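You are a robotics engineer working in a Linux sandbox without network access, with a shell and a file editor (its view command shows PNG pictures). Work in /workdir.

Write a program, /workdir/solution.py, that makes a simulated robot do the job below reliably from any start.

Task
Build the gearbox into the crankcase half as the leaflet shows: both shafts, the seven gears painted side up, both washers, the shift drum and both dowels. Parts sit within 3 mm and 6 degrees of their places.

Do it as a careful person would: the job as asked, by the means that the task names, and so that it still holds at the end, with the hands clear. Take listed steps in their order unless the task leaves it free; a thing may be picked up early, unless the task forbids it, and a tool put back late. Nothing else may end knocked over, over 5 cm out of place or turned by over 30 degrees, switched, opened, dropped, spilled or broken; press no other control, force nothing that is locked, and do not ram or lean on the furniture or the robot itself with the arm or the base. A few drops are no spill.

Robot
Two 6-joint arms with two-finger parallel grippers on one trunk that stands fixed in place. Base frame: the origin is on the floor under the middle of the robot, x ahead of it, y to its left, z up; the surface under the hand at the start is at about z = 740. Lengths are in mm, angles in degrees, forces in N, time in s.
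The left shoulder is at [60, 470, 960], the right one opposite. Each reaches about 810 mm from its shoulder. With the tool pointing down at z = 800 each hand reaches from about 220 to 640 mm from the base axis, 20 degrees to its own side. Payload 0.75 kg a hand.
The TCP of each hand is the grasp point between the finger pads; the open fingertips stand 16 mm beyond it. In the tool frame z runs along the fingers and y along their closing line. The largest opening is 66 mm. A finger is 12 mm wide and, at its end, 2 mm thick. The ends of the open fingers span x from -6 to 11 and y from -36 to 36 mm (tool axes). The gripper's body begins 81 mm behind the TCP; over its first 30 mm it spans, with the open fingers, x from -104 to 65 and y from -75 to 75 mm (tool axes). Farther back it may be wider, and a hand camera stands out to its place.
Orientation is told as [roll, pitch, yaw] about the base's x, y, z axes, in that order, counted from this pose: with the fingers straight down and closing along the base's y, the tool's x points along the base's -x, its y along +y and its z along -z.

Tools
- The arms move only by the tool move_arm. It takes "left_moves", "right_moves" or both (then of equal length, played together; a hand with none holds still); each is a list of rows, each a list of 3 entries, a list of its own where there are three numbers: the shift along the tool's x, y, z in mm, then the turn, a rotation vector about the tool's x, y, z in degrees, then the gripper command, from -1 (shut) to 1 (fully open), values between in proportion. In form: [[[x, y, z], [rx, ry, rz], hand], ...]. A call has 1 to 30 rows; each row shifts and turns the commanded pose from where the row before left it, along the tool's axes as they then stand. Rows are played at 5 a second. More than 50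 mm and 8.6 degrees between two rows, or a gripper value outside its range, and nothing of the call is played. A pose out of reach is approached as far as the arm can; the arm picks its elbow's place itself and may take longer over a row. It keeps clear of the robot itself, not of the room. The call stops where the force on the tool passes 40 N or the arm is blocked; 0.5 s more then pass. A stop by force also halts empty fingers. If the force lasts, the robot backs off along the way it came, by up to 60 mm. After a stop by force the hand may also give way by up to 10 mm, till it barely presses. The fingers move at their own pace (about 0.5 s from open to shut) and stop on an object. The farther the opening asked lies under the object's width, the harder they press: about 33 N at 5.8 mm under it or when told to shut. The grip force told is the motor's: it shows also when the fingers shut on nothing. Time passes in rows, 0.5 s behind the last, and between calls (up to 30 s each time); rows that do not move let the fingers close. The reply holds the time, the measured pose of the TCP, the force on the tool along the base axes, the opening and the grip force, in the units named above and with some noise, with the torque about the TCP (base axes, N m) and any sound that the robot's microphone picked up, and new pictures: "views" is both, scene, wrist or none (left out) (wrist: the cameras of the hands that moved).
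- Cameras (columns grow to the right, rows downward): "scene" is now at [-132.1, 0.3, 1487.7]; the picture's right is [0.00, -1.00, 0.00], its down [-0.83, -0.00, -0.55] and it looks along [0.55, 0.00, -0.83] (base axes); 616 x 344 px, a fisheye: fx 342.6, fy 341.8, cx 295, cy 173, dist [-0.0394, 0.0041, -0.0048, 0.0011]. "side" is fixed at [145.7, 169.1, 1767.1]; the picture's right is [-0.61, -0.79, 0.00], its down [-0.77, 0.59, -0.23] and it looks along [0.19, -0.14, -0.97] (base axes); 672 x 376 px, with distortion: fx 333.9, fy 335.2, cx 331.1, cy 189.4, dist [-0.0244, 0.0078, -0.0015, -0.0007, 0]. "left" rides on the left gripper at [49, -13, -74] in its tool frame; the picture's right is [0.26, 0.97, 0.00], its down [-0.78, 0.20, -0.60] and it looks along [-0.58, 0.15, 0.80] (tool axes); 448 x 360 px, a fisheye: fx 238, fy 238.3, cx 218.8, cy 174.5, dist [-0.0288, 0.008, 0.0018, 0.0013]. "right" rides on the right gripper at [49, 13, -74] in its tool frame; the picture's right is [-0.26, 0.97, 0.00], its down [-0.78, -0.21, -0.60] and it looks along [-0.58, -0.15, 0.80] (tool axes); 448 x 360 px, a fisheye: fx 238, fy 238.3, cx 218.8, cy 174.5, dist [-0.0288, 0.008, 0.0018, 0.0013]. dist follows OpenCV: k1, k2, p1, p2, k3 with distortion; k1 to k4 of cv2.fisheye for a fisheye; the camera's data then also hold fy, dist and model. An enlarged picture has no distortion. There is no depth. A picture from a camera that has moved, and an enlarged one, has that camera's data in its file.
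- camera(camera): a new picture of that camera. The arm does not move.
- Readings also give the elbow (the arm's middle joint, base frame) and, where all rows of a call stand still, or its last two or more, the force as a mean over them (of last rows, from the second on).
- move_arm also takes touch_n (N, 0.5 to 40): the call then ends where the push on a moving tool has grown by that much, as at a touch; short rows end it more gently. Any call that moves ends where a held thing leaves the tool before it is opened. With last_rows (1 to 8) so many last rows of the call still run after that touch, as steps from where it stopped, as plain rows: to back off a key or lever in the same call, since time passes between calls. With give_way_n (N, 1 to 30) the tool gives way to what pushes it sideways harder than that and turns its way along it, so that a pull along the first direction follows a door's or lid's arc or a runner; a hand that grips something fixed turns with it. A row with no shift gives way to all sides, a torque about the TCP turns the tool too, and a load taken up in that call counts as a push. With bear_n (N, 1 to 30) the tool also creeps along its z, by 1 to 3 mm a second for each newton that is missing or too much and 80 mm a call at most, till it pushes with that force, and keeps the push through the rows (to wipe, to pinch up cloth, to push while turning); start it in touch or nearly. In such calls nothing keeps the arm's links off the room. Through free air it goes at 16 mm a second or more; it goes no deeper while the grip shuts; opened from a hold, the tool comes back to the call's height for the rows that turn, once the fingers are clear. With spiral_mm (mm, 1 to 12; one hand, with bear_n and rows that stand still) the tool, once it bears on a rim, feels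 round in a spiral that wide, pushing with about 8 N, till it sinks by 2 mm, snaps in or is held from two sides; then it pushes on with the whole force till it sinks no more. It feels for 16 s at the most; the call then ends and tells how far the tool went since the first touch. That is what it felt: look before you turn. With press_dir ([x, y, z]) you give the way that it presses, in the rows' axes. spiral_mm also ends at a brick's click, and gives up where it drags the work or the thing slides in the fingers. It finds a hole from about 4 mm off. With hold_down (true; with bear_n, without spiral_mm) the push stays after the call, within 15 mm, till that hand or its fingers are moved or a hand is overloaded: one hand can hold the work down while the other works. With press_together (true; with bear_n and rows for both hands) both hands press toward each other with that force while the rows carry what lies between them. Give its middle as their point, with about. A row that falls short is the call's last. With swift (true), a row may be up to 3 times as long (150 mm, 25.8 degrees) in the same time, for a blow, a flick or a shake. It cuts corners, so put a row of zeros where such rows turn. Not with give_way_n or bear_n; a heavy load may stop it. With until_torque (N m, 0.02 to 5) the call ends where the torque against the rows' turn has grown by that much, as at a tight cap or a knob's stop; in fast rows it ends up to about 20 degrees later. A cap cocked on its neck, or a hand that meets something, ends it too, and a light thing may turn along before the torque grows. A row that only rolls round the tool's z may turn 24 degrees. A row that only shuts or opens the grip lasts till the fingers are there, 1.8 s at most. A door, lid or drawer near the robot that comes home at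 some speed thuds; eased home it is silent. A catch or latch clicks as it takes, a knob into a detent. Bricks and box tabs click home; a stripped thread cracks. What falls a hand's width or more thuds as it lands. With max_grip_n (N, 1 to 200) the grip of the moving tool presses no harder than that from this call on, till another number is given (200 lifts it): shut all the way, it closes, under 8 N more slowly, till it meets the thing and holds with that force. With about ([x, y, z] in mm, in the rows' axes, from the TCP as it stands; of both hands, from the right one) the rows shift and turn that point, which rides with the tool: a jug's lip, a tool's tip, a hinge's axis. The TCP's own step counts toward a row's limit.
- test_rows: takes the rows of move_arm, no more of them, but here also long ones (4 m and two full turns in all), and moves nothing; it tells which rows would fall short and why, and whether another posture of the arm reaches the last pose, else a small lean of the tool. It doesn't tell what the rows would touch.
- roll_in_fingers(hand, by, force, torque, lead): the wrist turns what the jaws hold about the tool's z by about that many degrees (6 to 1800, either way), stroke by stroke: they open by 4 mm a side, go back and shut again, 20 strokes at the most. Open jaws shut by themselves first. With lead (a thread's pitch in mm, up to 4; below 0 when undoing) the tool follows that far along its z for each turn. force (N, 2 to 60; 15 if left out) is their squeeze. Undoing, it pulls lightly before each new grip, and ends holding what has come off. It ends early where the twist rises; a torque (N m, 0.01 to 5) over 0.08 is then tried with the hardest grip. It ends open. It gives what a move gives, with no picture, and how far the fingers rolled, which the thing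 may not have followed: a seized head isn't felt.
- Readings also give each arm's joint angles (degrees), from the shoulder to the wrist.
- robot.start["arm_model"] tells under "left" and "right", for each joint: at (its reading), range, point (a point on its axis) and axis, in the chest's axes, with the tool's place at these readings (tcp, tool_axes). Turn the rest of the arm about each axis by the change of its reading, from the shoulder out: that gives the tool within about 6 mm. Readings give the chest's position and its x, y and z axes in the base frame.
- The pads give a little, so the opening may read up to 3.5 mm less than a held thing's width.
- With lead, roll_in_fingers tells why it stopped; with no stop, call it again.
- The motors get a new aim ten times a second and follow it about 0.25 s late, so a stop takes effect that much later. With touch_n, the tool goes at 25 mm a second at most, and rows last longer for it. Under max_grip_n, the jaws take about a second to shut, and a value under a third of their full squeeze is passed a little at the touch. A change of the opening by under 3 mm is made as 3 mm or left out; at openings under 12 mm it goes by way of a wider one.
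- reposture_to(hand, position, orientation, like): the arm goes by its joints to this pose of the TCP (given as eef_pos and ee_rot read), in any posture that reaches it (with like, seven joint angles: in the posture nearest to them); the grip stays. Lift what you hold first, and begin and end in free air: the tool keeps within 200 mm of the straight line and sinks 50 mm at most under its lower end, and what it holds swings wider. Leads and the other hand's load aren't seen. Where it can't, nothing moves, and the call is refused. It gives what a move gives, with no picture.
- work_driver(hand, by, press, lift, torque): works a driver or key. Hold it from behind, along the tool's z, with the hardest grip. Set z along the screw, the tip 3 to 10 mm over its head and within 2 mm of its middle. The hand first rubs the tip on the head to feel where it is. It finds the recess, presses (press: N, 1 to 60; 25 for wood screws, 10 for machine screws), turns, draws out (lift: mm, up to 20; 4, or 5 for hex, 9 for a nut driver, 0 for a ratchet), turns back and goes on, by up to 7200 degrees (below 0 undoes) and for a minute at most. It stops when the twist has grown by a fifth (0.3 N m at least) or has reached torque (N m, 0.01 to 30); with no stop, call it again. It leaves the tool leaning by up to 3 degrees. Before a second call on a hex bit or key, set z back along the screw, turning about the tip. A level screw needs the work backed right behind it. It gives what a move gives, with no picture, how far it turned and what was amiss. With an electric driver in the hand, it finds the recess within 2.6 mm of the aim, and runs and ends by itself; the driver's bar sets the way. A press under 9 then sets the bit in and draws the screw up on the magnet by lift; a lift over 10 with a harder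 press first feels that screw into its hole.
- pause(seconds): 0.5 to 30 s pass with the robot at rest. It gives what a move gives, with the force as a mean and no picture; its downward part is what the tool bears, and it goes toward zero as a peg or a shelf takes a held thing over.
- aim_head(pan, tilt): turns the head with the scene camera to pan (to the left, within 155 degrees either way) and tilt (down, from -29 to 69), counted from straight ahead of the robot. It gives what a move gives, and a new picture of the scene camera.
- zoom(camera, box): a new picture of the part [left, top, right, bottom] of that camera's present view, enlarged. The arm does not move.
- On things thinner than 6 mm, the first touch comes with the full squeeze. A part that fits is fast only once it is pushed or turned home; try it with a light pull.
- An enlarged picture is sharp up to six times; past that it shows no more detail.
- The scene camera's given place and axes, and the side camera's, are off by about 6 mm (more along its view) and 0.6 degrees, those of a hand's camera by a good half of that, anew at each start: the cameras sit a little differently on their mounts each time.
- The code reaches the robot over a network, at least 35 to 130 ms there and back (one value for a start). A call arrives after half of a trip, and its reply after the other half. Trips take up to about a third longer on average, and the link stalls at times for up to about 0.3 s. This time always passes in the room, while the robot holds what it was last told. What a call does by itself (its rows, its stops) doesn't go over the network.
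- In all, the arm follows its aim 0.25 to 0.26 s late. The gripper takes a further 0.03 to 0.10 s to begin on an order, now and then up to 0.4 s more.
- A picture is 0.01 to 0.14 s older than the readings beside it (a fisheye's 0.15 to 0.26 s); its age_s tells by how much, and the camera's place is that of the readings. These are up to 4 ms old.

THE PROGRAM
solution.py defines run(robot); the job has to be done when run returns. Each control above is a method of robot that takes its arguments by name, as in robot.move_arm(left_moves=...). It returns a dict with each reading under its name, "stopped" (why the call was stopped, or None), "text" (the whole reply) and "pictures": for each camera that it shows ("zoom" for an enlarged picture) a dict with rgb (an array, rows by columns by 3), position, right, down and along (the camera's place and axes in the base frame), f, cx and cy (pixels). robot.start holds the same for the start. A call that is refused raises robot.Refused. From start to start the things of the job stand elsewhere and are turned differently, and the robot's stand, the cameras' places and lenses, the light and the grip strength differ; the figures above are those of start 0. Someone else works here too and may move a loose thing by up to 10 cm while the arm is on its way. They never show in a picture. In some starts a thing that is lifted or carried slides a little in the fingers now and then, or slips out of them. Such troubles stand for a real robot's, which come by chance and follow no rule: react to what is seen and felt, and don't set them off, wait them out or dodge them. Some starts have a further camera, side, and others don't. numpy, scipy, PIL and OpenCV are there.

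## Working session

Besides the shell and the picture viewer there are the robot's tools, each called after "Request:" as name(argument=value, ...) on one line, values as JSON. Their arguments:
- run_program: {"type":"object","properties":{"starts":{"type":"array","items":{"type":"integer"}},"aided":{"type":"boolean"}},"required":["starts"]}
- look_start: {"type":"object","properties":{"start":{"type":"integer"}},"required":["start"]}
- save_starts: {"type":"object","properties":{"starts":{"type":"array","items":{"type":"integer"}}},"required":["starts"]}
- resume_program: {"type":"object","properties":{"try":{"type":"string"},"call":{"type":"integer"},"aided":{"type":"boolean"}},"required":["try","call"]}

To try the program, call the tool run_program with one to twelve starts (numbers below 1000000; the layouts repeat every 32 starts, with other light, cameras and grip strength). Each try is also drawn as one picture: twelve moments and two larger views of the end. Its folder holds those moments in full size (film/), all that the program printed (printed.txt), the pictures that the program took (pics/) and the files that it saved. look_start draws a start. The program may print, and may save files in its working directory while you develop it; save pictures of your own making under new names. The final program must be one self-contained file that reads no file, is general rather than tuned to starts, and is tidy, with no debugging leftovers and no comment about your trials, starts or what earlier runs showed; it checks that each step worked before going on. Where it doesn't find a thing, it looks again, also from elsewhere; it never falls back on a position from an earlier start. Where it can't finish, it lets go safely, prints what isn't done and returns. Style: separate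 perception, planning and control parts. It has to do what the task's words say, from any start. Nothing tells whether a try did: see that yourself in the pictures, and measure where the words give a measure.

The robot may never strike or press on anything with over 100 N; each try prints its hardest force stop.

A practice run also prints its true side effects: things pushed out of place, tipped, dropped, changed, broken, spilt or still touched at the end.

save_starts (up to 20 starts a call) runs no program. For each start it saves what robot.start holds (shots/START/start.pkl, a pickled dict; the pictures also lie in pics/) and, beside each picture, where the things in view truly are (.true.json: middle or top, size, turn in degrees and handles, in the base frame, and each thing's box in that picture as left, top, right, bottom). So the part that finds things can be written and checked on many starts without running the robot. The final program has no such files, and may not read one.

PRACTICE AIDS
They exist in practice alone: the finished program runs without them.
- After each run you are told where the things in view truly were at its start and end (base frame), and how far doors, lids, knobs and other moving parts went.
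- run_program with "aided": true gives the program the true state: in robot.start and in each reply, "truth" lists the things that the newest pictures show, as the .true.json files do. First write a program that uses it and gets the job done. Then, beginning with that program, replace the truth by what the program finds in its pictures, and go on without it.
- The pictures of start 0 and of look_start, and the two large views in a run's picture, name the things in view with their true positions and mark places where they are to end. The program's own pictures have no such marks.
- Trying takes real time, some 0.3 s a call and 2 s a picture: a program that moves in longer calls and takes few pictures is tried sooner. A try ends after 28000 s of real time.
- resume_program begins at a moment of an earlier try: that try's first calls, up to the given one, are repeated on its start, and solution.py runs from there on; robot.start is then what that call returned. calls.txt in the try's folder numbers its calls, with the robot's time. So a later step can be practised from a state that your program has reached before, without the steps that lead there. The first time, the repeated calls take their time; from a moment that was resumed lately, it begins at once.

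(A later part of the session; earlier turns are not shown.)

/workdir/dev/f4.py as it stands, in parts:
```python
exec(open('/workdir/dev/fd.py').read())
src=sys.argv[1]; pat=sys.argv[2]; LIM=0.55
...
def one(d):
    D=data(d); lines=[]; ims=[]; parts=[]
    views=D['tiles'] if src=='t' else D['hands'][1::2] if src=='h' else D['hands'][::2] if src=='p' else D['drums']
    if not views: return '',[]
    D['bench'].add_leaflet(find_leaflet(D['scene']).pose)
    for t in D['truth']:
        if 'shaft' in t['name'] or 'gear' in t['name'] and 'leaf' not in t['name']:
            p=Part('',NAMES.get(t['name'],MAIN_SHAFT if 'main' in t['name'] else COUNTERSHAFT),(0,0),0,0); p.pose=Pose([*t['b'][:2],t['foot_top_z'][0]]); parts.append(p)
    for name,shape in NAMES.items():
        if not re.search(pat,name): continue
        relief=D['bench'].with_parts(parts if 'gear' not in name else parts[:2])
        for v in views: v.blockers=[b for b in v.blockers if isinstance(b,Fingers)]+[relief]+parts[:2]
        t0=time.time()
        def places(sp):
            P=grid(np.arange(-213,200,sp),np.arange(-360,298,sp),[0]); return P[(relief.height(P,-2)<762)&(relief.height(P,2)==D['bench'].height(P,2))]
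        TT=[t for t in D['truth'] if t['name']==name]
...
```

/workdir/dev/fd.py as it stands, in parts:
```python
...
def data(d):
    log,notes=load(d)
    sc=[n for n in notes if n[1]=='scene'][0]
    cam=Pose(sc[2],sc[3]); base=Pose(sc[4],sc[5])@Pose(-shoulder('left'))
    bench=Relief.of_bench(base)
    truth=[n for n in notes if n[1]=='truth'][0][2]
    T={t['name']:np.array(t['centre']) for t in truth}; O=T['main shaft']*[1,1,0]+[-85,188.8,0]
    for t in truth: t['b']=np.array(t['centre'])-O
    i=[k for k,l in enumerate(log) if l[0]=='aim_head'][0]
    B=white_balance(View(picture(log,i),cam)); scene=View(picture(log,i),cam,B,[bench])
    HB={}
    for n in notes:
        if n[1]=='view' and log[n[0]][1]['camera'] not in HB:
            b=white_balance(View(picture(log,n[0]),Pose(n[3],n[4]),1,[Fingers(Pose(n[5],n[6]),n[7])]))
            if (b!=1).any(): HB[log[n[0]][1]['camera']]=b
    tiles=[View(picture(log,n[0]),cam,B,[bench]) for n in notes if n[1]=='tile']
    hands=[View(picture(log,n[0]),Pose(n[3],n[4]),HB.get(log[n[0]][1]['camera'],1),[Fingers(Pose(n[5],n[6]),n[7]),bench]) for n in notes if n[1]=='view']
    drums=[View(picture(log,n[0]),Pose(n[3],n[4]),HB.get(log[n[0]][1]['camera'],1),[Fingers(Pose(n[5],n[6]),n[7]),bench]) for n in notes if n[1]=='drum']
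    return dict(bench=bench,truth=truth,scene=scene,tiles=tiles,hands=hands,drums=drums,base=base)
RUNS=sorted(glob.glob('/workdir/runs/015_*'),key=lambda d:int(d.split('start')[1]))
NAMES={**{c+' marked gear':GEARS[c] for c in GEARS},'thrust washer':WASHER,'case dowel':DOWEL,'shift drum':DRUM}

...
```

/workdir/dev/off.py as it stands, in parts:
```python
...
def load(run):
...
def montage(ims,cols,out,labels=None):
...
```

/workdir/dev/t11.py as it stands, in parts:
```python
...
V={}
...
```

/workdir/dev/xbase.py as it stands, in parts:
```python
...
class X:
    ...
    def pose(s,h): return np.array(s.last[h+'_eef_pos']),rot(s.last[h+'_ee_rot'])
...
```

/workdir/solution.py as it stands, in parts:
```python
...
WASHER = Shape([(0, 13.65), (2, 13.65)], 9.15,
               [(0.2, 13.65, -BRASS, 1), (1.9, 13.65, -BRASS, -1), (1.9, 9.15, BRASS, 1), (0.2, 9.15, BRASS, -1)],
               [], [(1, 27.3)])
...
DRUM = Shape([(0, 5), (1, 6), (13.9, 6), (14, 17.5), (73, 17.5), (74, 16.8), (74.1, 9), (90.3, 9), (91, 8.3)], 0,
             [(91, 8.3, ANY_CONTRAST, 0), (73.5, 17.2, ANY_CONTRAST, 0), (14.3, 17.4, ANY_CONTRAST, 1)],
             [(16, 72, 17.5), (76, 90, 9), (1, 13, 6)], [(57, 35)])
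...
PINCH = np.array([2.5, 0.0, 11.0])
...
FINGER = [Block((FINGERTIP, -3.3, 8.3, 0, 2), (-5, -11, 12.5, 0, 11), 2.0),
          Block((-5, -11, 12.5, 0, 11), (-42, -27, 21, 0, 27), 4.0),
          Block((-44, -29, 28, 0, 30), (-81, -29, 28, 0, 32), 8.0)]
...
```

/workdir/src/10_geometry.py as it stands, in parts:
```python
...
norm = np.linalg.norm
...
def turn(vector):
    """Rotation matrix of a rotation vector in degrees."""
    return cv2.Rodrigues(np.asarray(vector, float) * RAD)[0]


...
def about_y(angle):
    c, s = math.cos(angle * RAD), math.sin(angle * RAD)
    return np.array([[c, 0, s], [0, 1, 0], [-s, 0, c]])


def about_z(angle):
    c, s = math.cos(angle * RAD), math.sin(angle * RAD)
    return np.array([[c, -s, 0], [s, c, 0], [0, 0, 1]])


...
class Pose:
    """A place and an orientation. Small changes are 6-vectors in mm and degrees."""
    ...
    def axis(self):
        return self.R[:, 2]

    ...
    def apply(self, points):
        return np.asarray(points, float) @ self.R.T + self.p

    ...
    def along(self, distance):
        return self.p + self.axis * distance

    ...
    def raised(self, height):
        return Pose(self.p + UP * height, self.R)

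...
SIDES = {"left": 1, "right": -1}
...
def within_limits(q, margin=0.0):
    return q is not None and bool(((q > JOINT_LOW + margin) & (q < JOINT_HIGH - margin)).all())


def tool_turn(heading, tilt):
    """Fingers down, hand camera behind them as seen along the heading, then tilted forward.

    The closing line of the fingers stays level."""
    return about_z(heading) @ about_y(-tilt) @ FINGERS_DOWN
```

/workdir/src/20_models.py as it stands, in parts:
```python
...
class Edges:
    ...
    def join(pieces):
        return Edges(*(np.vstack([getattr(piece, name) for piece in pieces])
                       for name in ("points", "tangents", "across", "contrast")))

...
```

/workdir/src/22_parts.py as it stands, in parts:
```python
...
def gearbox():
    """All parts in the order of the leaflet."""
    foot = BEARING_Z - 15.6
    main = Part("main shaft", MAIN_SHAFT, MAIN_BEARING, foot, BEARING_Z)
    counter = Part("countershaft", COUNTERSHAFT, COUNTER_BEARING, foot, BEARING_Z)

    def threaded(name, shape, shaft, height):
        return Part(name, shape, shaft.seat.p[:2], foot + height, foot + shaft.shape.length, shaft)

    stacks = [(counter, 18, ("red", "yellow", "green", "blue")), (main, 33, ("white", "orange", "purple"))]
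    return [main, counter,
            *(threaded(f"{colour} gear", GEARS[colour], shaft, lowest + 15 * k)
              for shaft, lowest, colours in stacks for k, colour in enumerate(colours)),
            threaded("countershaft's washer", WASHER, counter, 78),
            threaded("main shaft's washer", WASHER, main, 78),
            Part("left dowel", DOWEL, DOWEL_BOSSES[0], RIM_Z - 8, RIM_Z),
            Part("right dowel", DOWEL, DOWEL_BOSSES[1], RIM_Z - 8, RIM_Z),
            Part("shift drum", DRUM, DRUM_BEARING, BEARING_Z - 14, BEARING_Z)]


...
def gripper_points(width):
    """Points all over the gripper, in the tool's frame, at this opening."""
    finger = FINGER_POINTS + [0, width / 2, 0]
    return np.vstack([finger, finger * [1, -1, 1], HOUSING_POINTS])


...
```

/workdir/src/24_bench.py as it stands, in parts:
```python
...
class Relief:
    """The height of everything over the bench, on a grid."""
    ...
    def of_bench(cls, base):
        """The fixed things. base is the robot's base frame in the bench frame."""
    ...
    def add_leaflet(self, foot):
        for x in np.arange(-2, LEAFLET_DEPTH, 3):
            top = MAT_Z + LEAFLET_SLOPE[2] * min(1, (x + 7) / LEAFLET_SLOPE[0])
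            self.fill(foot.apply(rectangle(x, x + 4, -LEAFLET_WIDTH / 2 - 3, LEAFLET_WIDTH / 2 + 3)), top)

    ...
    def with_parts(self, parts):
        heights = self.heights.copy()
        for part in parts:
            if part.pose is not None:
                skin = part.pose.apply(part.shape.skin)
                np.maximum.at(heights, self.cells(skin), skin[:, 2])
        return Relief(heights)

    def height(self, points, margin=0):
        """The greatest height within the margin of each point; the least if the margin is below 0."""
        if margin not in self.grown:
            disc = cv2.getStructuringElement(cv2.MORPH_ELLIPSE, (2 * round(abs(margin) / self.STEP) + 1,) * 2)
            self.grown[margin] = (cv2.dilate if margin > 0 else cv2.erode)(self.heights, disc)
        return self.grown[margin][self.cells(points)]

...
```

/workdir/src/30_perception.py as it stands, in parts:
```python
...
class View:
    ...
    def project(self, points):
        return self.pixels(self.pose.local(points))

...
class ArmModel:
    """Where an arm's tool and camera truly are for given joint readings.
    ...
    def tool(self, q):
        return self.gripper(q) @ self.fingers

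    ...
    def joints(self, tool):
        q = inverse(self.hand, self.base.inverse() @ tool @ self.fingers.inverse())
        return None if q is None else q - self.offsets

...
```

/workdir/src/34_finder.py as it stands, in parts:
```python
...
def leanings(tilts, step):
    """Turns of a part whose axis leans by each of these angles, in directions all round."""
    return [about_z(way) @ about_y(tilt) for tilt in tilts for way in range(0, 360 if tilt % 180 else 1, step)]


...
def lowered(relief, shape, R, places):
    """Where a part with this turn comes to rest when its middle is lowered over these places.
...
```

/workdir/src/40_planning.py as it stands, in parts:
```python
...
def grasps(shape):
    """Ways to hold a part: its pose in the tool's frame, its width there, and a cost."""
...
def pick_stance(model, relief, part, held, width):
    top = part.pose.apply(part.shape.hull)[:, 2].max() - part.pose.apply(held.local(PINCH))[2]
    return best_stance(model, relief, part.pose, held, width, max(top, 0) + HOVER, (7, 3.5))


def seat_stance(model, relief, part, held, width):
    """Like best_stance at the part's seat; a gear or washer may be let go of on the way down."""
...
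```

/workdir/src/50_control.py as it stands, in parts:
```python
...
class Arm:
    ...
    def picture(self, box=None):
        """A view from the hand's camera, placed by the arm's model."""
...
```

View /workdir/view/a.png

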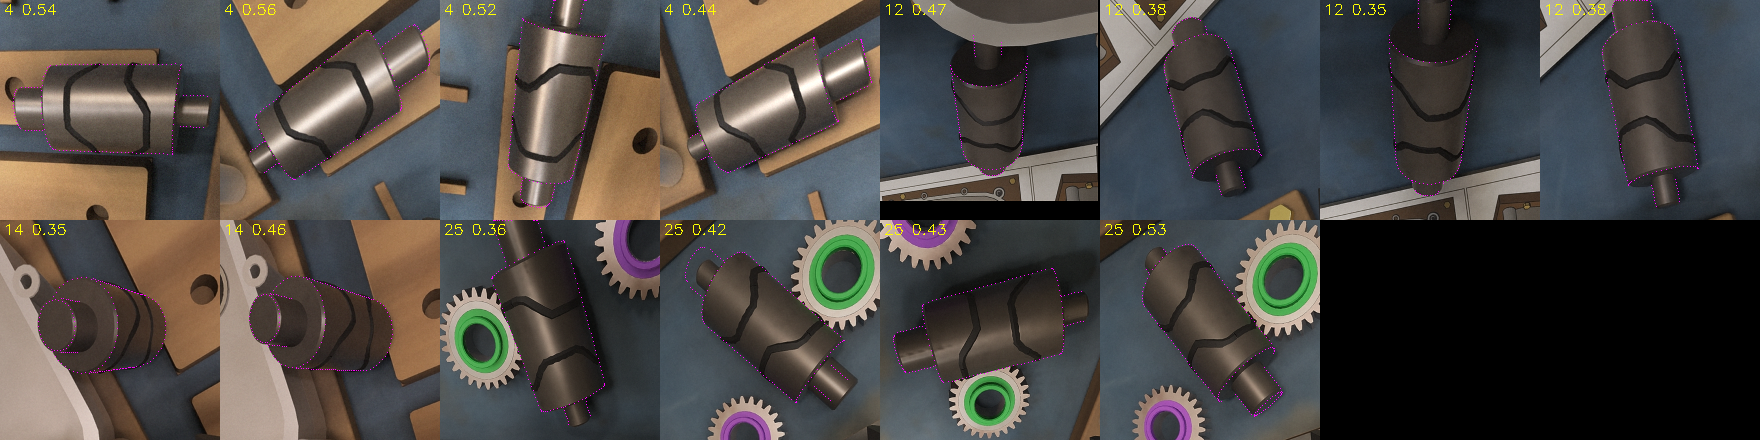

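```bash
cd /workdir; ls shots | tr '\n' ' '; cat dev/truths.py dev/t13.py dev/t14.py | cut -c1-220
```

```text
0 1 10 11 12 13 14 15 16 17 18 19 2 20 21 22 23 24 25 26 27 28 29 3 30 31 4 5 6 7 8 9 import json,glob,pickle
for i in range(32):
    T={}
    for f in glob.glob(f'shots/{i}/pics/*.true.json'):
        for t in json.load(open(f))['things']:
            T[(t['name'],tuple(t['centre']))]=t
    s=pickle.load(open(f'shots/{i}/start.pkl','rb'))
    print(i,s['left_eef_pos'],s['right_eef_pos'],s['chest position'],s['head pan, tilt'], s['pictures']['scene']['position'])
    print('   ', '; '.join(f"{k[0].replace(' marked gear','')} {[int(v) for v in k[1]]}"+(f" tilt{t['tilt']}" if t['tilt'] else '') for k,t in sorted(T.items())))
exec(open('/workdir/dev/t11.py').read().split("if __name__")[0])
xs,ys,zs=np.arange(-45,45,.5),np.arange(-10,55,.5),np.array([17,16,15,14,12,8,4,0,-5,-10,-20,-30,-40,-45,-50,-55,-60,-70])
P=grid(xs,ys,zs); keep=np.ones(len(P),bool)
from scipy.ndimage import binary_fill_holes
for i in (185,190,194,139,143,163,174,21,33):
    v=V[i]; rgb=picture(log,i)['rgb'].astype(int); hand=i<180
    m=(rgb.max(2)<(100 if not hand else 80))&(rgb.max(2)-rgb.min(2)<18); m=cv2.morphologyEx(m.astype(np.uint8),cv2.MORPH_CLOSE,np.ones((5,5))); m=binary_fill_holes(m).astype(np.float32)
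    for s in (1,-1):
        W=v.tool.apply((P+[0,33,0])*[1,s,1]); ok=v.framed(W)
        keep&=~ok|(sample(m,v.project(W))>0.3)
K=keep.reshape(len(xs),len(ys),len(zs))
ims=[]
for k,z in enumerate(zs):
    a=np.argwhere(K[:,:,k])
    if len(a): print(z,'x',xs[a[:,0]].min(),xs[a[:,0]].max(),'y',ys[a[:,1]].min(),ys[a[:,1]].max())
    im=cv2.resize(np.dstack([K[:,:,k]*200]*3).astype(np.uint8),None,fx=2,fy=2); im[::20,::20]=(0,255,0); im[180,:]=(255,0,0); im[:,40]=(255,0,0); ims.append(im)
montage(ims,6,'a.png',zs)
exec(open('/workdir/dev/t11.py').read().split("if __name__")[0])
def orth(v,rgb,x0,x1,y0,y1,z,res,g=20):
    xs,ys=np.arange(x1,x0,-res),np.arange(y1,y0,-res)
    P=grid(xs,ys,[z]).reshape(len(xs),len(ys),3); im=sample(rgb,v.project(P)).copy()
    for x in range(int(np.ceil(x0/g))*g,x1,g):
        cv2.putText(im,str(x),(0,int((x1-x)/res)),0,0.35,(255,255,0))
        for y in range(int(np.ceil(y0/g))*g,y1,g): cv2.circle(im,(int((y1-y)/res),int((x1-x)/res)),1,(255,0,255),-1)
    for y in range(int(np.ceil(y0/g))*g,y1,2*g): cv2.putText(im,str(y),(int((y1-y)/res)-10,10),0,0.35,(255,255,0))
    return im
if __name__=='__main__':
    ims=[orth(V[186],picture(log,186)['rgb'],-170,140,-300,-100,760,0.4),orth(V[186],picture(log,186)['rgb'],-170,140,-300,-100,747,0.4),orth(V[155],picture(log,155)['rgb'],-170,140,-400,-100,760,0.4)]
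    montage(ims,3,'a.png')
    p=picture(log,3); v=View(p,V[186].pose)
    montage([orth(v,p['rgb'],-330,420,-750,400,740,0.8,50)],1,'b.png')
```

```bash
cd /workdir; cat > dev/layouts.py <<'E'
exec(open('/workdir/dev/fd.py').read())
def layout(i):
    T={}
    for f in glob.glob(f'/workdir/shots/{i}/pics/*.true.json'):
        for t in json.load(open(f))['things']: T[(t['name'],tuple(t['centre']))]=t
    if os.path.isdir(f'/workdir/runs/015_start{i}'):
        T={(t['name'],tuple(t['centre'])):t for t in [n for n in load(f'/workdir/runs/015_start{i}')[1] if n[1]=='truth'][0][2]}
    T=list(T.values()); N={t['name']:np.array(t['centre']) for t in T}
    O=N['main shaft']*[1,1,0]+[-85,188.8,0] if 'main shaft' in N else N['countershaft']*[1,1,0]+[-35,238.8,0]
    base=Pose(-O); bench=Relief.of_bench(base)
    lf=[t for t in T if 'leaflet' in t['name']][0]; R=about_z(lf['yaw']+90); bench.add_leaflet(Pose((np.array(lf['centre'])-O-R@[93,0,0])*[1,1,0],R))
    parts=gearbox(); left=list(T)
    for part in parts:
        key={'gear':part.name.replace(' gear',' marked gear'),'washer':'thrust washer','dowel':'case dowel'}.get(part.name.split()[-1],part.name)
        c=[t for t in left if t['name']==key]
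        if not c: continue
        t=max(c,key=lambda t:t['centre'][1]); left.remove(t); m=np.array(t['centre'])-O
        if t['tilt']<3: part.pose=Pose([*m[:2],t['foot_top_z'][0]])
        else:
            opts=[R for R in leanings([t['tilt']],10) if lowered(bench,part.shape,R,m[None])[1][0]]
            R=min(opts,key=lambda R:abs(lowered(bench,part.shape,R,m[None])[0][0,2]+R[2]@part.shape.middle-m[2])) if opts else about_y(t['tilt'])
            if part.shape is DRUM: R={4:about_z(-90),12:about_z(-7),25:about_z(200),14:about_z(90)}[i]@about_y(t['tilt'])
            part.pose=Pose(m-R@part.shape.middle,R)
    models=[ArmModel(h,base,Pose([49,-13*SIDES[h],-74])) for h in SIDES]
    return O,bench,parts,models
E
cat > dev/p1.py <<'E'
exec(open('/workdir/dev/layouts.py').read())
from multiprocessing import Pool
def one(i):
    O,bench,parts,models=layout(i); out=[]; t0=time.time()
    for part in parts:
        if part.pose is None: out.append('  ?   '); part.pose=part.seat; continue
        relief,best=bench.with_parts([p for p in parts if p is not part]),(np.inf,None)
        for held,width,cost in grasps(part.shape):
            for m in models:
                if cost>=best[0]: continue
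                pick=pick_stance(m,relief,part,held,width)
                seat=pick and cost+pick.cost<best[0] and seat_stance(m,relief,part,held,width)
                if seat and cost+pick.cost+seat.cost<best[0]: best=(cost+pick.cost+seat.cost,m.hand,math.degrees(math.atan2(held.axis[0],-held.axis[2])))
        out.append(f'{best[1][0]}{best[2]:3.0f}:{best[0]:3.1f}' if best[1] else ' NONE ')
        part.pose=part.seat
    return f'{i:2d} {O[0]:.0f},{O[1]:4.0f} '+' '.join(out)+f' {time.time()-t0:.0f}s'
with Pool(2) as P:
    for l in P.imap(one,range(32)): print(l)
E
OMP_NUM_THREADS=1 python3 dev/p1.py
```

```text
multiprocessing.pool.RemoteTraceback: 
"""
Traceback (most recent call last):
  File "/workdir/dev/p1.py", line 4, in one
    O,bench,parts,models=layout(i); out=[]; t0=time.time()
                         ~~~~~~^^^
  File "<string>", line 11, in layout
IndexError: list index out of range
"""

The above exception was the direct cause of the following exception:

Traceback (most recent call last):
  File "/workdir/dev/p1.py", line 18, in <module>
    for l in P.imap(one,range(32)): print(l)
             ~~~~~~^^^^^^^^^^^^^^^
IndexError: list index out of range
```

```bash
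cd /workdir; sed -i "s/lf=\[t for t in T if 'leaflet' in t\['name'\]\]\[0\];/lf=([t for t in T if 'leaflet' in t['name']]+[dict(yaw=-90,centre=O+[265,0,0])])[0];/" dev/layouts.py; OMP_NUM_THREADS=1 python3 dev/p1.py
```

```text
 0 415, -16 r -7:0.0 r-14:0.2 l-20:2.2  NONE  l-20:1.4 r  0:0.1 l-14:0.9 r -7:0.5 l-14:0.6 r  0:0.7 r -7:0.8 r-14:1.0 r  0:0.0 r  7:0.1 7s
 1 465, -66 r -7:0.0 r-14:0.2 l-38:4.6 r-20:0.9 l 40:4.0 r-44:4.2 r -7:0.6 r -7:0.3 r-14:0.6 r  0:0.3 r -7:0.7 l  0:0.0 r  0:0.0 r  0:0.1 7s
 2 465,  34 r-20:0.6 r-20:0.3 l-20:2.1 l-20:1.3 l 20:1.1 l 20:1.2 l-14:0.7 l-14:0.5 l-14:0.6 r-14:1.6 r-20:3.4 l-14:0.4 r  7:0.2 r 20:0.5 5s
 3 465, 134 l-44:2.0 r-38:1.3 l -7:0.7 l  0:0.3 l  0:0.2 l  0:0.1 l -7:0.4 l  0:0.1 l  0:0.1 l -7:0.6 l-14:1.6 l -7:0.9 l  0:0.0 l-14:0.4 6s
 4 465, -66 r -7:0.0 r-14:0.2 l-38:4.6 l-38:4.1 l 40:4.2 l 40:4.5 r -7:0.7 l 32:2.4 r -7:0.2 r  0:0.3 r -7:0.7 l  0:0.0 r  0:0.4 r 32:3.1 4s
 5 465,  34 r-20:0.6 r-20:0.3 l-20:2.0 l 14:1.4 l-20:1.1  NONE  l-14:0.8 l-14:0.6 l-14:0.4 r-14:1.5 r 20:3.5 l  0:0.0 r  0:0.1 r 20:0.5 7s
 6 465,  34 r-20:0.6 r-20:0.3 l-20:2.0 l-20:1.4 r-14:0.7 l 20:1.1 l-14:0.7 l-14:0.6 l-14:0.7 r-14:7.7 r 20:3.7 l  0:0.0 r  0:0.0 r-20:0.5 5s
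 7 465,  34 r-20:0.6 r-20:0.3 l-20:2.1 l 20:1.4 l 20:1.2 l 20:1.1 l-14:0.7 l-14:0.5 l-14:0.4 r-14:2.9 r-20:3.7 l-14:0.4 r  0:0.3 r-20:0.5 4s
 8 515,-116 r -7:0.0 r-14:0.2 r 40:4.0  NONE   NONE  r-14:0.5 r-14:1.3 r -7:0.4 r-38:3.1 r  0:0.3 r -7:0.7 r-14:0.3 r -7:0.9 r  0:0.1 7s
 9 465,  34 r-20:0.6 r-20:0.3 l-20:2.0 l 20:1.4 l-20:1.2 l 20:1.2 l-14:0.7 l-14:0.6 l-14:0.5 r-14:1.7 r-20:4.4 r-32:2.7 r-14:0.5 r 20:0.5 4s
10 465, -66 r -7:0.0 r-14:0.2 l-38:4.6 r-14:0.8 r  0:0.1 l 40:4.7 l 32:2.6  NONE  r -7:0.3 r  0:0.3 r -7:0.7 r-14:2.8 r  0:0.0 r  0:0.0 6s
11 415,-116 r  0:0.0 r-14:0.2 l-44:5.6 l-44:4.9 r-14:0.6 r-26:1.5 r-32:2.8 r  0:0.2 r  0:0.1 r  0:0.4 r 20:3.3 r-14:0.8 r -7:0.6 r  0:0.1 3s
12 465,  34 r-20:0.6 r-20:0.3 l-20:2.0 l-20:1.4 l 20:1.3 l 20:1.2 l-14:0.8 l-14:0.7 l-14:0.4 r-14:1.6 r 20:3.5 l-14:0.5 r -7:0.2  NONE  5s
13 465,  34 r-20:0.6 r-14:0.4 l-20:2.0 l 20:1.4 l 20:1.2 l 20:1.1 l-14:0.7 l-14:0.6 l-14:0.5 r-14:1.6 r 20:3.5 l -7:0.1 r  0:0.0 r-20:0.4 6s
14 415,-116 r  0:0.0 r-14:0.2 l-44:5.5 l-44:4.9 r-20:0.9 r -7:0.4 r-20:1.4 r  0:0.2 r  0:0.1 r  7:0.9 r  0:0.3 r  0:0.1 r  0:0.0 r 14:1.1 7s
15 465,-116 r  0:0.0 r-14:0.2 l-50:8.9 l-50:8.6 r-20:0.9 r-38:3.1 r  0:0.3 r  0:0.1 r  0:0.1 r  0:0.3 r-14:2.8 r -7:0.4 r  0:0.0 r  0:0.0 3s
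16 465, -66 r -7:0.0 r-14:0.2 l-38:4.6 l-38:4.1 l 40:4.2 l 40:5.0 l 32:2.6 r-14:0.8 r -7:0.3 r  0:0.5 r -7:0.6 r-14:0.5 r -7:0.5 r  0:0.1 4s
17 465,  34 r-20:0.6 r-20:0.3 l-20:2.0 l-20:1.4 l 20:1.1 l 20:1.2 l-14:0.8 l-14:0.5 l-14:0.5 r-14:2.3 r 20:3.5 l  0:0.0 r 26:2.8 r 20:0.5 7s
18 465, -16 r-14:0.2 r-14:0.2 l-26:3.0 l 26:2.5 l-32:2.4 l 32:2.5 l 20:1.4 r 14:1.1 r-20:1.2 r 14:2.2 r 14:1.6 l-14:0.5 r  0:0.0 r -7:0.2 7s
19 465, -16 r-14:0.2 r-14:0.2 l-26:2.8 l 26:2.6 l 26:2.4 l 32:2.4 l-20:1.4 r-14:1.1 l 20:1.2 r -7:0.5 r-14:1.6 l -7:0.1 r 14:0.8 r -7:0.2 6s
20 465,  34 r-20:0.6 r-20:0.3 l-20:2.0 l-20:1.4 l 20:1.2 l 20:1.2 l-14:0.7 l-14:0.6 l-14:0.6 r-14:1.5 r 20:3.5 r-32:2.9 r  0:0.0 r-20:0.4 7s
21 515, -66 r-14:0.2 r-14:0.2 l-50:7.8 l-50:7.0 l-50:8.6 r-44:5.1 r-14:2.1 r 14:1.3 r-14:0.8 r  7:2.2 r-14:1.5 r-20:1.3 r  0:0.0 r-14:0.3 7s
22 515, -66 r-14:0.2 r-14:0.2 l-50:7.8 l-50:7.0 l-50:8.5 r-38:3.1 r-14:2.0 r-20:1.2 r-14:0.9 r -7:0.6 r-14:1.5 l -7:0.1 r  0:0.1 r-14:0.4 7s
23 465,-166 r  0:0.0 r  7:0.2  NONE  r 20:1.7 r-26:1.4 r -7:0.3 r  0:0.3 r  0:0.1 r  0:0.1 r  0:0.4 r  0:6.3 r  0:0.0 r -7:0.2 r  0:0.0 4s
24 415, -16 r -7:0.0 r-14:0.2 l-20:2.1 l-20:1.5 l-20:1.3 l 20:1.3 l-14:0.9 l-14:0.6 r -7:0.3 r  0:0.5 r -7:0.8 r-14:0.9  NONE  r -7:0.2 4s
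25 515, -66 r-14:0.2 r-14:0.2 l-50:7.8 r-44:6.6 r -7:1.2 r -7:0.4 l 40:4.3 l-38:4.1 r-14:1.0 r -7:0.7 r 14:1.6 r-20:0.9 r  0:0.0 r 48:2.9 6s
26 565, -66 r-20:0.7 r-20:0.3  NONE   NONE   NONE   NONE  l-50:6.5 r-32:3.1 r-26:2.4 r-14:2.3 r 20:3.9 l-14:0.4 r  0:0.0 r 26:0.9 7s
27 415,  84 r-26:0.7 r-20:0.3 l -7:0.7 l  0:0.4 l -7:0.4 l  0:0.1 l  0:0.5 l  0:0.1 l  0:0.2 l  0:0.4 r-26:4.3 l  0:0.0 r  0:0.1 r 20:0.6 6s
28 415,  34 r-14:0.2 r-14:0.2 l -7:1.7 l  7:0.6 l -7:0.6 l  7:0.6 l -7:0.6 l -7:0.4 l  0:0.7 r -7:1.0 r 14:1.9 l  0:0.1 l-20:1.2 r -7:0.2 5s
29 465,  34 r-20:0.6 r-20:0.3 l-20:2.0 l-20:1.4 r-14:0.7 l-20:1.4 l-14:0.8 l 14:0.7 l-14:0.4 r-14:1.5 r-20:4.1  NONE  r  0:0.0 r 20:0.5 6s
30 465, -66 r -7:0.0 r-14:0.2 l-38:4.6 r-32:2.1 r -7:0.2 l 40:4.6 l 32:2.8 r -7:0.2 r -7:0.2 r  0:0.6 r -7:0.7 l -7:0.2 r  0:0.0 r  0:0.0 6s
31 465,  34 r-20:0.6 r-20:0.3 l-20:2.1 l 20:1.4 r-14:0.7 l 20:1.1 l 14:1.3 l-14:0.5 l-14:0.6 r-14:1.6 r-20:3.5  NONE  r  0:0.0 r 20:0.5 6s
```

```bash
cd /workdir; cat > dev/p2.py <<'E'
exec(open('/workdir/dev/layouts.py').read())
for i,k in [(0,3),(5,5),(8,3),(8,4),(10,7),(12,13),(23,2),(24,12),(26,2),(26,3),(26,4),(29,11),(31,11),(6,9),(23,10)]:
    O,bench,parts,models=layout(i)
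    for p in parts[:k]: p.pose=p.seat
    part=parts[k]; relief=bench.with_parts([p for p in parts if p is not part]); out=[]
    for m in models:
        o=[(c+s.cost,round(math.degrees(math.atan2(h.axis[0],-h.axis[2])))) for h,w,c in grasps(part.shape) for s in [pick_stance(m,relief,part,h,w)] if s]
        out.append(m.hand+' '+' '.join(f'{t}:{c:.1f}' for c,t in sorted(o)[:4]))
    near=sorted((norm(p.pose.apply(p.shape.middle)[:2]-part.pose.apply(part.shape.middle)[:2])-p.shape.radius-part.shape.radius,p.name) for p in parts if p is not part and p.pose is not None)[:2]
    print(i,part.name,part.pose.p.round(),(part.pose.p+O).round(),out,[(round(a),b) for a,b in near])
E
OMP_NUM_THREADS=1 python3 dev/p2.py
```

```text
0 yellow gear [222. 219. 740.] [637. 203. 740.] ['left ', 'right '] [(179, 'green gear'), (277, 'main shaft')]
5 blue gear [128.  64. 740.] [593.  98. 740.] ['left ', 'right '] [(115, 'main shaft'), (118, 'red gear')]
8 yellow gear [104. 184. 740.] [619.  68. 740.] ['left -38:2.9 40:3.3 -44:3.8 -50:5.3', 'right '] [(53, 'green gear'), (177, 'main shaft')]
8 green gear [ 16. 228. 740.] [531. 112. 740.] ['left -7:0.2 -14:0.3 7:0.4 14:0.6', 'right '] [(127, 'blue gear'), (152, 'purple gear')]
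10 orange gear [107. 121. 740.] [572.  55. 740.] ['left ', 'right '] [(131, 'white gear'), (134, 'main shaft')]
12 shift drum [ 103. -100.  757.] [568. -66. 757.] ['left ', 'right '] [(117, 'red gear'), (120, 'yellow gear')]
23 red gear [ 99. 188. 740.] [564.  22. 740.] ['left -32:2.0 32:2.3 -38:2.7 40:3.3', 'right '] [(70, 'yellow gear'), (159, 'green gear')]
24 right dowel [ -62. -352.  740.] [ 353. -368.  740.] ['left ', 'right '] [(286, 'red gear'), (290, 'yellow gear')]
26 red gear [ 91. 223. 740.] [656. 157. 740.] ['left -32:1.9 32:2.2 -38:2.6 40:3.3', 'right '] [(24, 'yellow gear'), (93, 'blue gear')]
26 yellow gear [ 20. 251. 740.] [585. 185. 740.] ['left -7:0.3 -14:0.4 7:0.5 14:0.6', 'right '] [(29, 'blue gear'), (91, 'green gear')]
26 green gear [-116.  239.  740.] [449. 173. 740.] ['left 0:0.0 7:0.1 -7:0.1 -14:0.3', 'right '] [(30, 'blue gear'), (41, 'white gear')]
29 left dowel [124. -14. 740.] [589.  20. 740.] ['left ', 'right '] [(94, 'red gear'), (97, 'yellow gear')]
31 left dowel [  -9. -154.  740.] [ 456. -120.  740.] ['left ', 'right '] [(82, 'red gear'), (86, 'yellow gear')]
6 countershaft's washer [-130. -167.  740.] [ 335. -133.  740.] ['left ', 'right 0:6.2 7:6.3 -7:6.5 14:7.0'] [(19, 'shift drum'), (67, "main shaft's washer")]
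23 main shaft's washer [-133. -234.  747.] [ 332. -400.  747.] ['left ', 'right 0:6.0 7:6.3 -7:6.4 14:7.0'] [(-12, 'shift drum'), (153, 'right dowel')]
```

```bash
cd /workdir; cat > dev/p3.py <<'E'
exec(open('/workdir/dev/layouts.py').read())
for i,k in [(0,3),(5,5),(10,7),(24,12),(29,11),(31,11),(6,9),(23,10),(12,13)]:
    O,bench,parts,models=layout(i)
    for p in parts[:k]: p.pose=p.seat
    part=parts[k]; relief=bench.with_parts([p for p in parts if p is not part]); out=[]
    xs=np.arange(100,300,1.); foot=xs[np.argmax(bench.height(np.column_stack([xs,xs*0+part.pose.p[1],xs*0]))>745)]
    h,w=part.shape.grips[0]; pinch=part.pose.along(max(h,6) if part.shape is not WASHER else 5.3); pts=gripper_points(min(66,w+7))
    for m in models:
        for head in range(0,360,10):
            for tilt in range(-50,60,6):
                for roll in (0,-8,8,-16,16):
                    R=tool_turn(head,tilt)@turn([roll,0,0]); tool=Pose(pinch-R@PINCH,R)
                    if not all(within_limits(m.joints(tool.raised(z)),2) for z in (0,50)): continue
                    P=tool.apply(pts[::2]); pen=relief.height(P,1.5)-P[:,2]; j=pen.argmax(); 
                    out.append((max(0,round(pen[j]/3))*3,abs(roll),abs(tilt),m.hand[0],head,tilt,roll,P[j].round().tolist() if pen[j]>1.5 else '',pts[::2][j].round().tolist() if pen[j]>1.5 else ''))
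    out.sort(key=lambda o:o[:3])
    print(i,part.name,part.pose.p.round(),'foot',foot,len(out))
    for o in out[:2]+[o for o in out if o[6]==0][:1]: print('     ',o[0],o[3:])
E
OMP_NUM_THREADS=1 python3 dev/p3.py; for i in 0 5 29 31 24; do grep -l leaflet shots/$i/pics/*.true.json | wc -l; done
```

```text
0 yellow gear [222. 219. 740.] foot 100.0 624
      60 ('l', 110, -44, 0, [198.0, 202.0, 748.0], [8.0, 28.0, 16.0])
      60 ('l', 290, 46, 0, [198.0, 202.0, 748.0], [-3.0, -28.0, 16.0])
      60 ('l', 110, -44, 0, [198.0, 202.0, 748.0], [8.0, 28.0, 16.0])
5 blue gear [128.  64. 740.] foot 170.0 461
      3 ('l', 180, -20, -8, [125.0, 87.0, 738.0], [-3.0, -24.0, 16.0])
      3 ('l', 190, -20, -8, [71.0, 86.0, 799.0], [-29.0, -22.0, -59.0])
      9 ('l', 100, -38, 0, [72.0, 85.0, 794.0], [7.0, 52.0, -44.0])
10 orange gear [107. 121. 740.] foot 194.0 376
      3 ('l', 10, 16, 16, [101.0, 141.0, 736.0], [8.0, 22.0, 16.0])
      6 ('l', 170, -20, -16, [56.0, 99.0, 795.0], [-25.0, 46.0, -38.0])
      18 ('l', 120, -26, 0, [88.0, 113.0, 741.0], [-3.0, 20.0, 16.0])
24 right dowel [ -62. -352.  740.] foot 100.0 2459
      0 ('r', 0, -2, 0, '', '')
      0 ('r', 10, -2, 0, '', '')
      0 ('r', 0, -2, 0, '', '')
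29 left dowel [124. -14. 740.] foot 170.0 111
      12 ('l', 340, 34, 16, [74.0, 4.0, 790.0], [28.0, -16.0, -44.0])
      18 ('l', 340, 40, 16, [71.0, 5.0, 784.0], [28.0, -16.0, -44.0])
      21 ('l', 300, 40, 0, [63.0, 68.0, 780.0], [65.0, -12.0, -72.0])
31 left dowel [  -9. -154.  740.] foot 170.0 2102
      6 ('r', 90, 4, 0, [-17.0, -160.0, 753.0], [9.0, 8.0, 14.0])
      6 ('r', 270, -8, 0, [1.0, -160.0, 753.0], [-4.0, 10.0, 14.0])
      6 ('r', 90, 4, 0, [-17.0, -160.0, 753.0], [9.0, 8.0, 14.0])
6 countershaft's washer [-130. -167.  740.] foot 100.0 2972
      3 ('r', 280, -38, 0, [-147.0, -180.0, 743.0], [-7.0, -19.0, 7.0])
      3 ('l', 270, 46, 0, [-113.0, -167.0, 737.0], [8.0, 17.0, 16.0])
      3 ('r', 280, -38, 0, [-147.0, -180.0, 743.0], [-7.0, -19.0, 7.0])
23 main shaft's washer [-133. -234.  747.] foot 100.0 2289
      0 ('r', 220, -26, 0, '', '')
      0 ('r', 40, 28, 0, '', '')
      0 ('r', 220, -26, 0, '', '')
12 shift drum [ 103. -100.  757.] foot 205.0 154
      0 ('r', 30, 34, 0, '', '')
      0 ('r', 40, 34, 0, '', '')
      0 ('r', 30, 34, 0, '', '')
0
0
0
0
0
```

```bash
cd /workdir; sed -n 1,22p dev/t11.py | cut -c1-200; cat > dev/g1.py <<'E'
exec(open('/workdir/dev/t11.py').read().split("if __name__")[0])
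ims=[]
for i in (185,190,194,189,193):
    if i not in V: continue
    v=V[i]; im=picture(log,i)['rgb'].astype(float); im=np.clip(255*(im/255)**0.55,0,255).astype(np.uint8)
    for s in (1,-1):
        for b in FINGER:
            for x,y in v.project(v.tool.apply((b.points+[0,33,0])*[1,s,1])):
                if 0<=x<im.shape[1]-1 and 0<=y<im.shape[0]-1 and s==1: im[int(round(y)),int(round(x))]=(255,0,255)
    ims.append(im)
montage(ims,3,'a.png')
E
python3 dev/g1.py
```

```text
import sys; sys.path.insert(0,'/workdir/dev')
from off import *
exec(source('src/[0-3]*'))
from scipy.optimize import least_squares
log,notes=load('007')
V={}
for n in notes:
    if n[1]=='view':
        v=View(picture(log,n[0]),Pose(n[3],n[4])); v.tool=Pose(n[5],n[6]); v.width=n[7]; V[n[0]]=v
O=np.array([415,-16.2,0])
def fitrings(ids,c,rings,fix=0,name=''):
    """rings: r,z,contrast,arc ('all','near','far'); joint fit"""
    c=np.array(c,float); R=np.array([r[:2] for r in rings],float)
    cs={i:c.copy() for i in ids}
    for reach in (7,5,4,3,3):
        obs=[]
        for i in ids:
            v=V[i]
            for k,ring in enumerate(rings):
                e=Edges.ring((*cs[i],R[k,1]),R[k,0],np.array(ring[2],float),72)
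                d=e.across@unit((v.pose.p-[*cs[i],0])*[1,1,0])
                e=e[v.framed(e.points)&{'all':d<2,'near':d>0.1,'far':d<-0.1}[ring[3]]]
```

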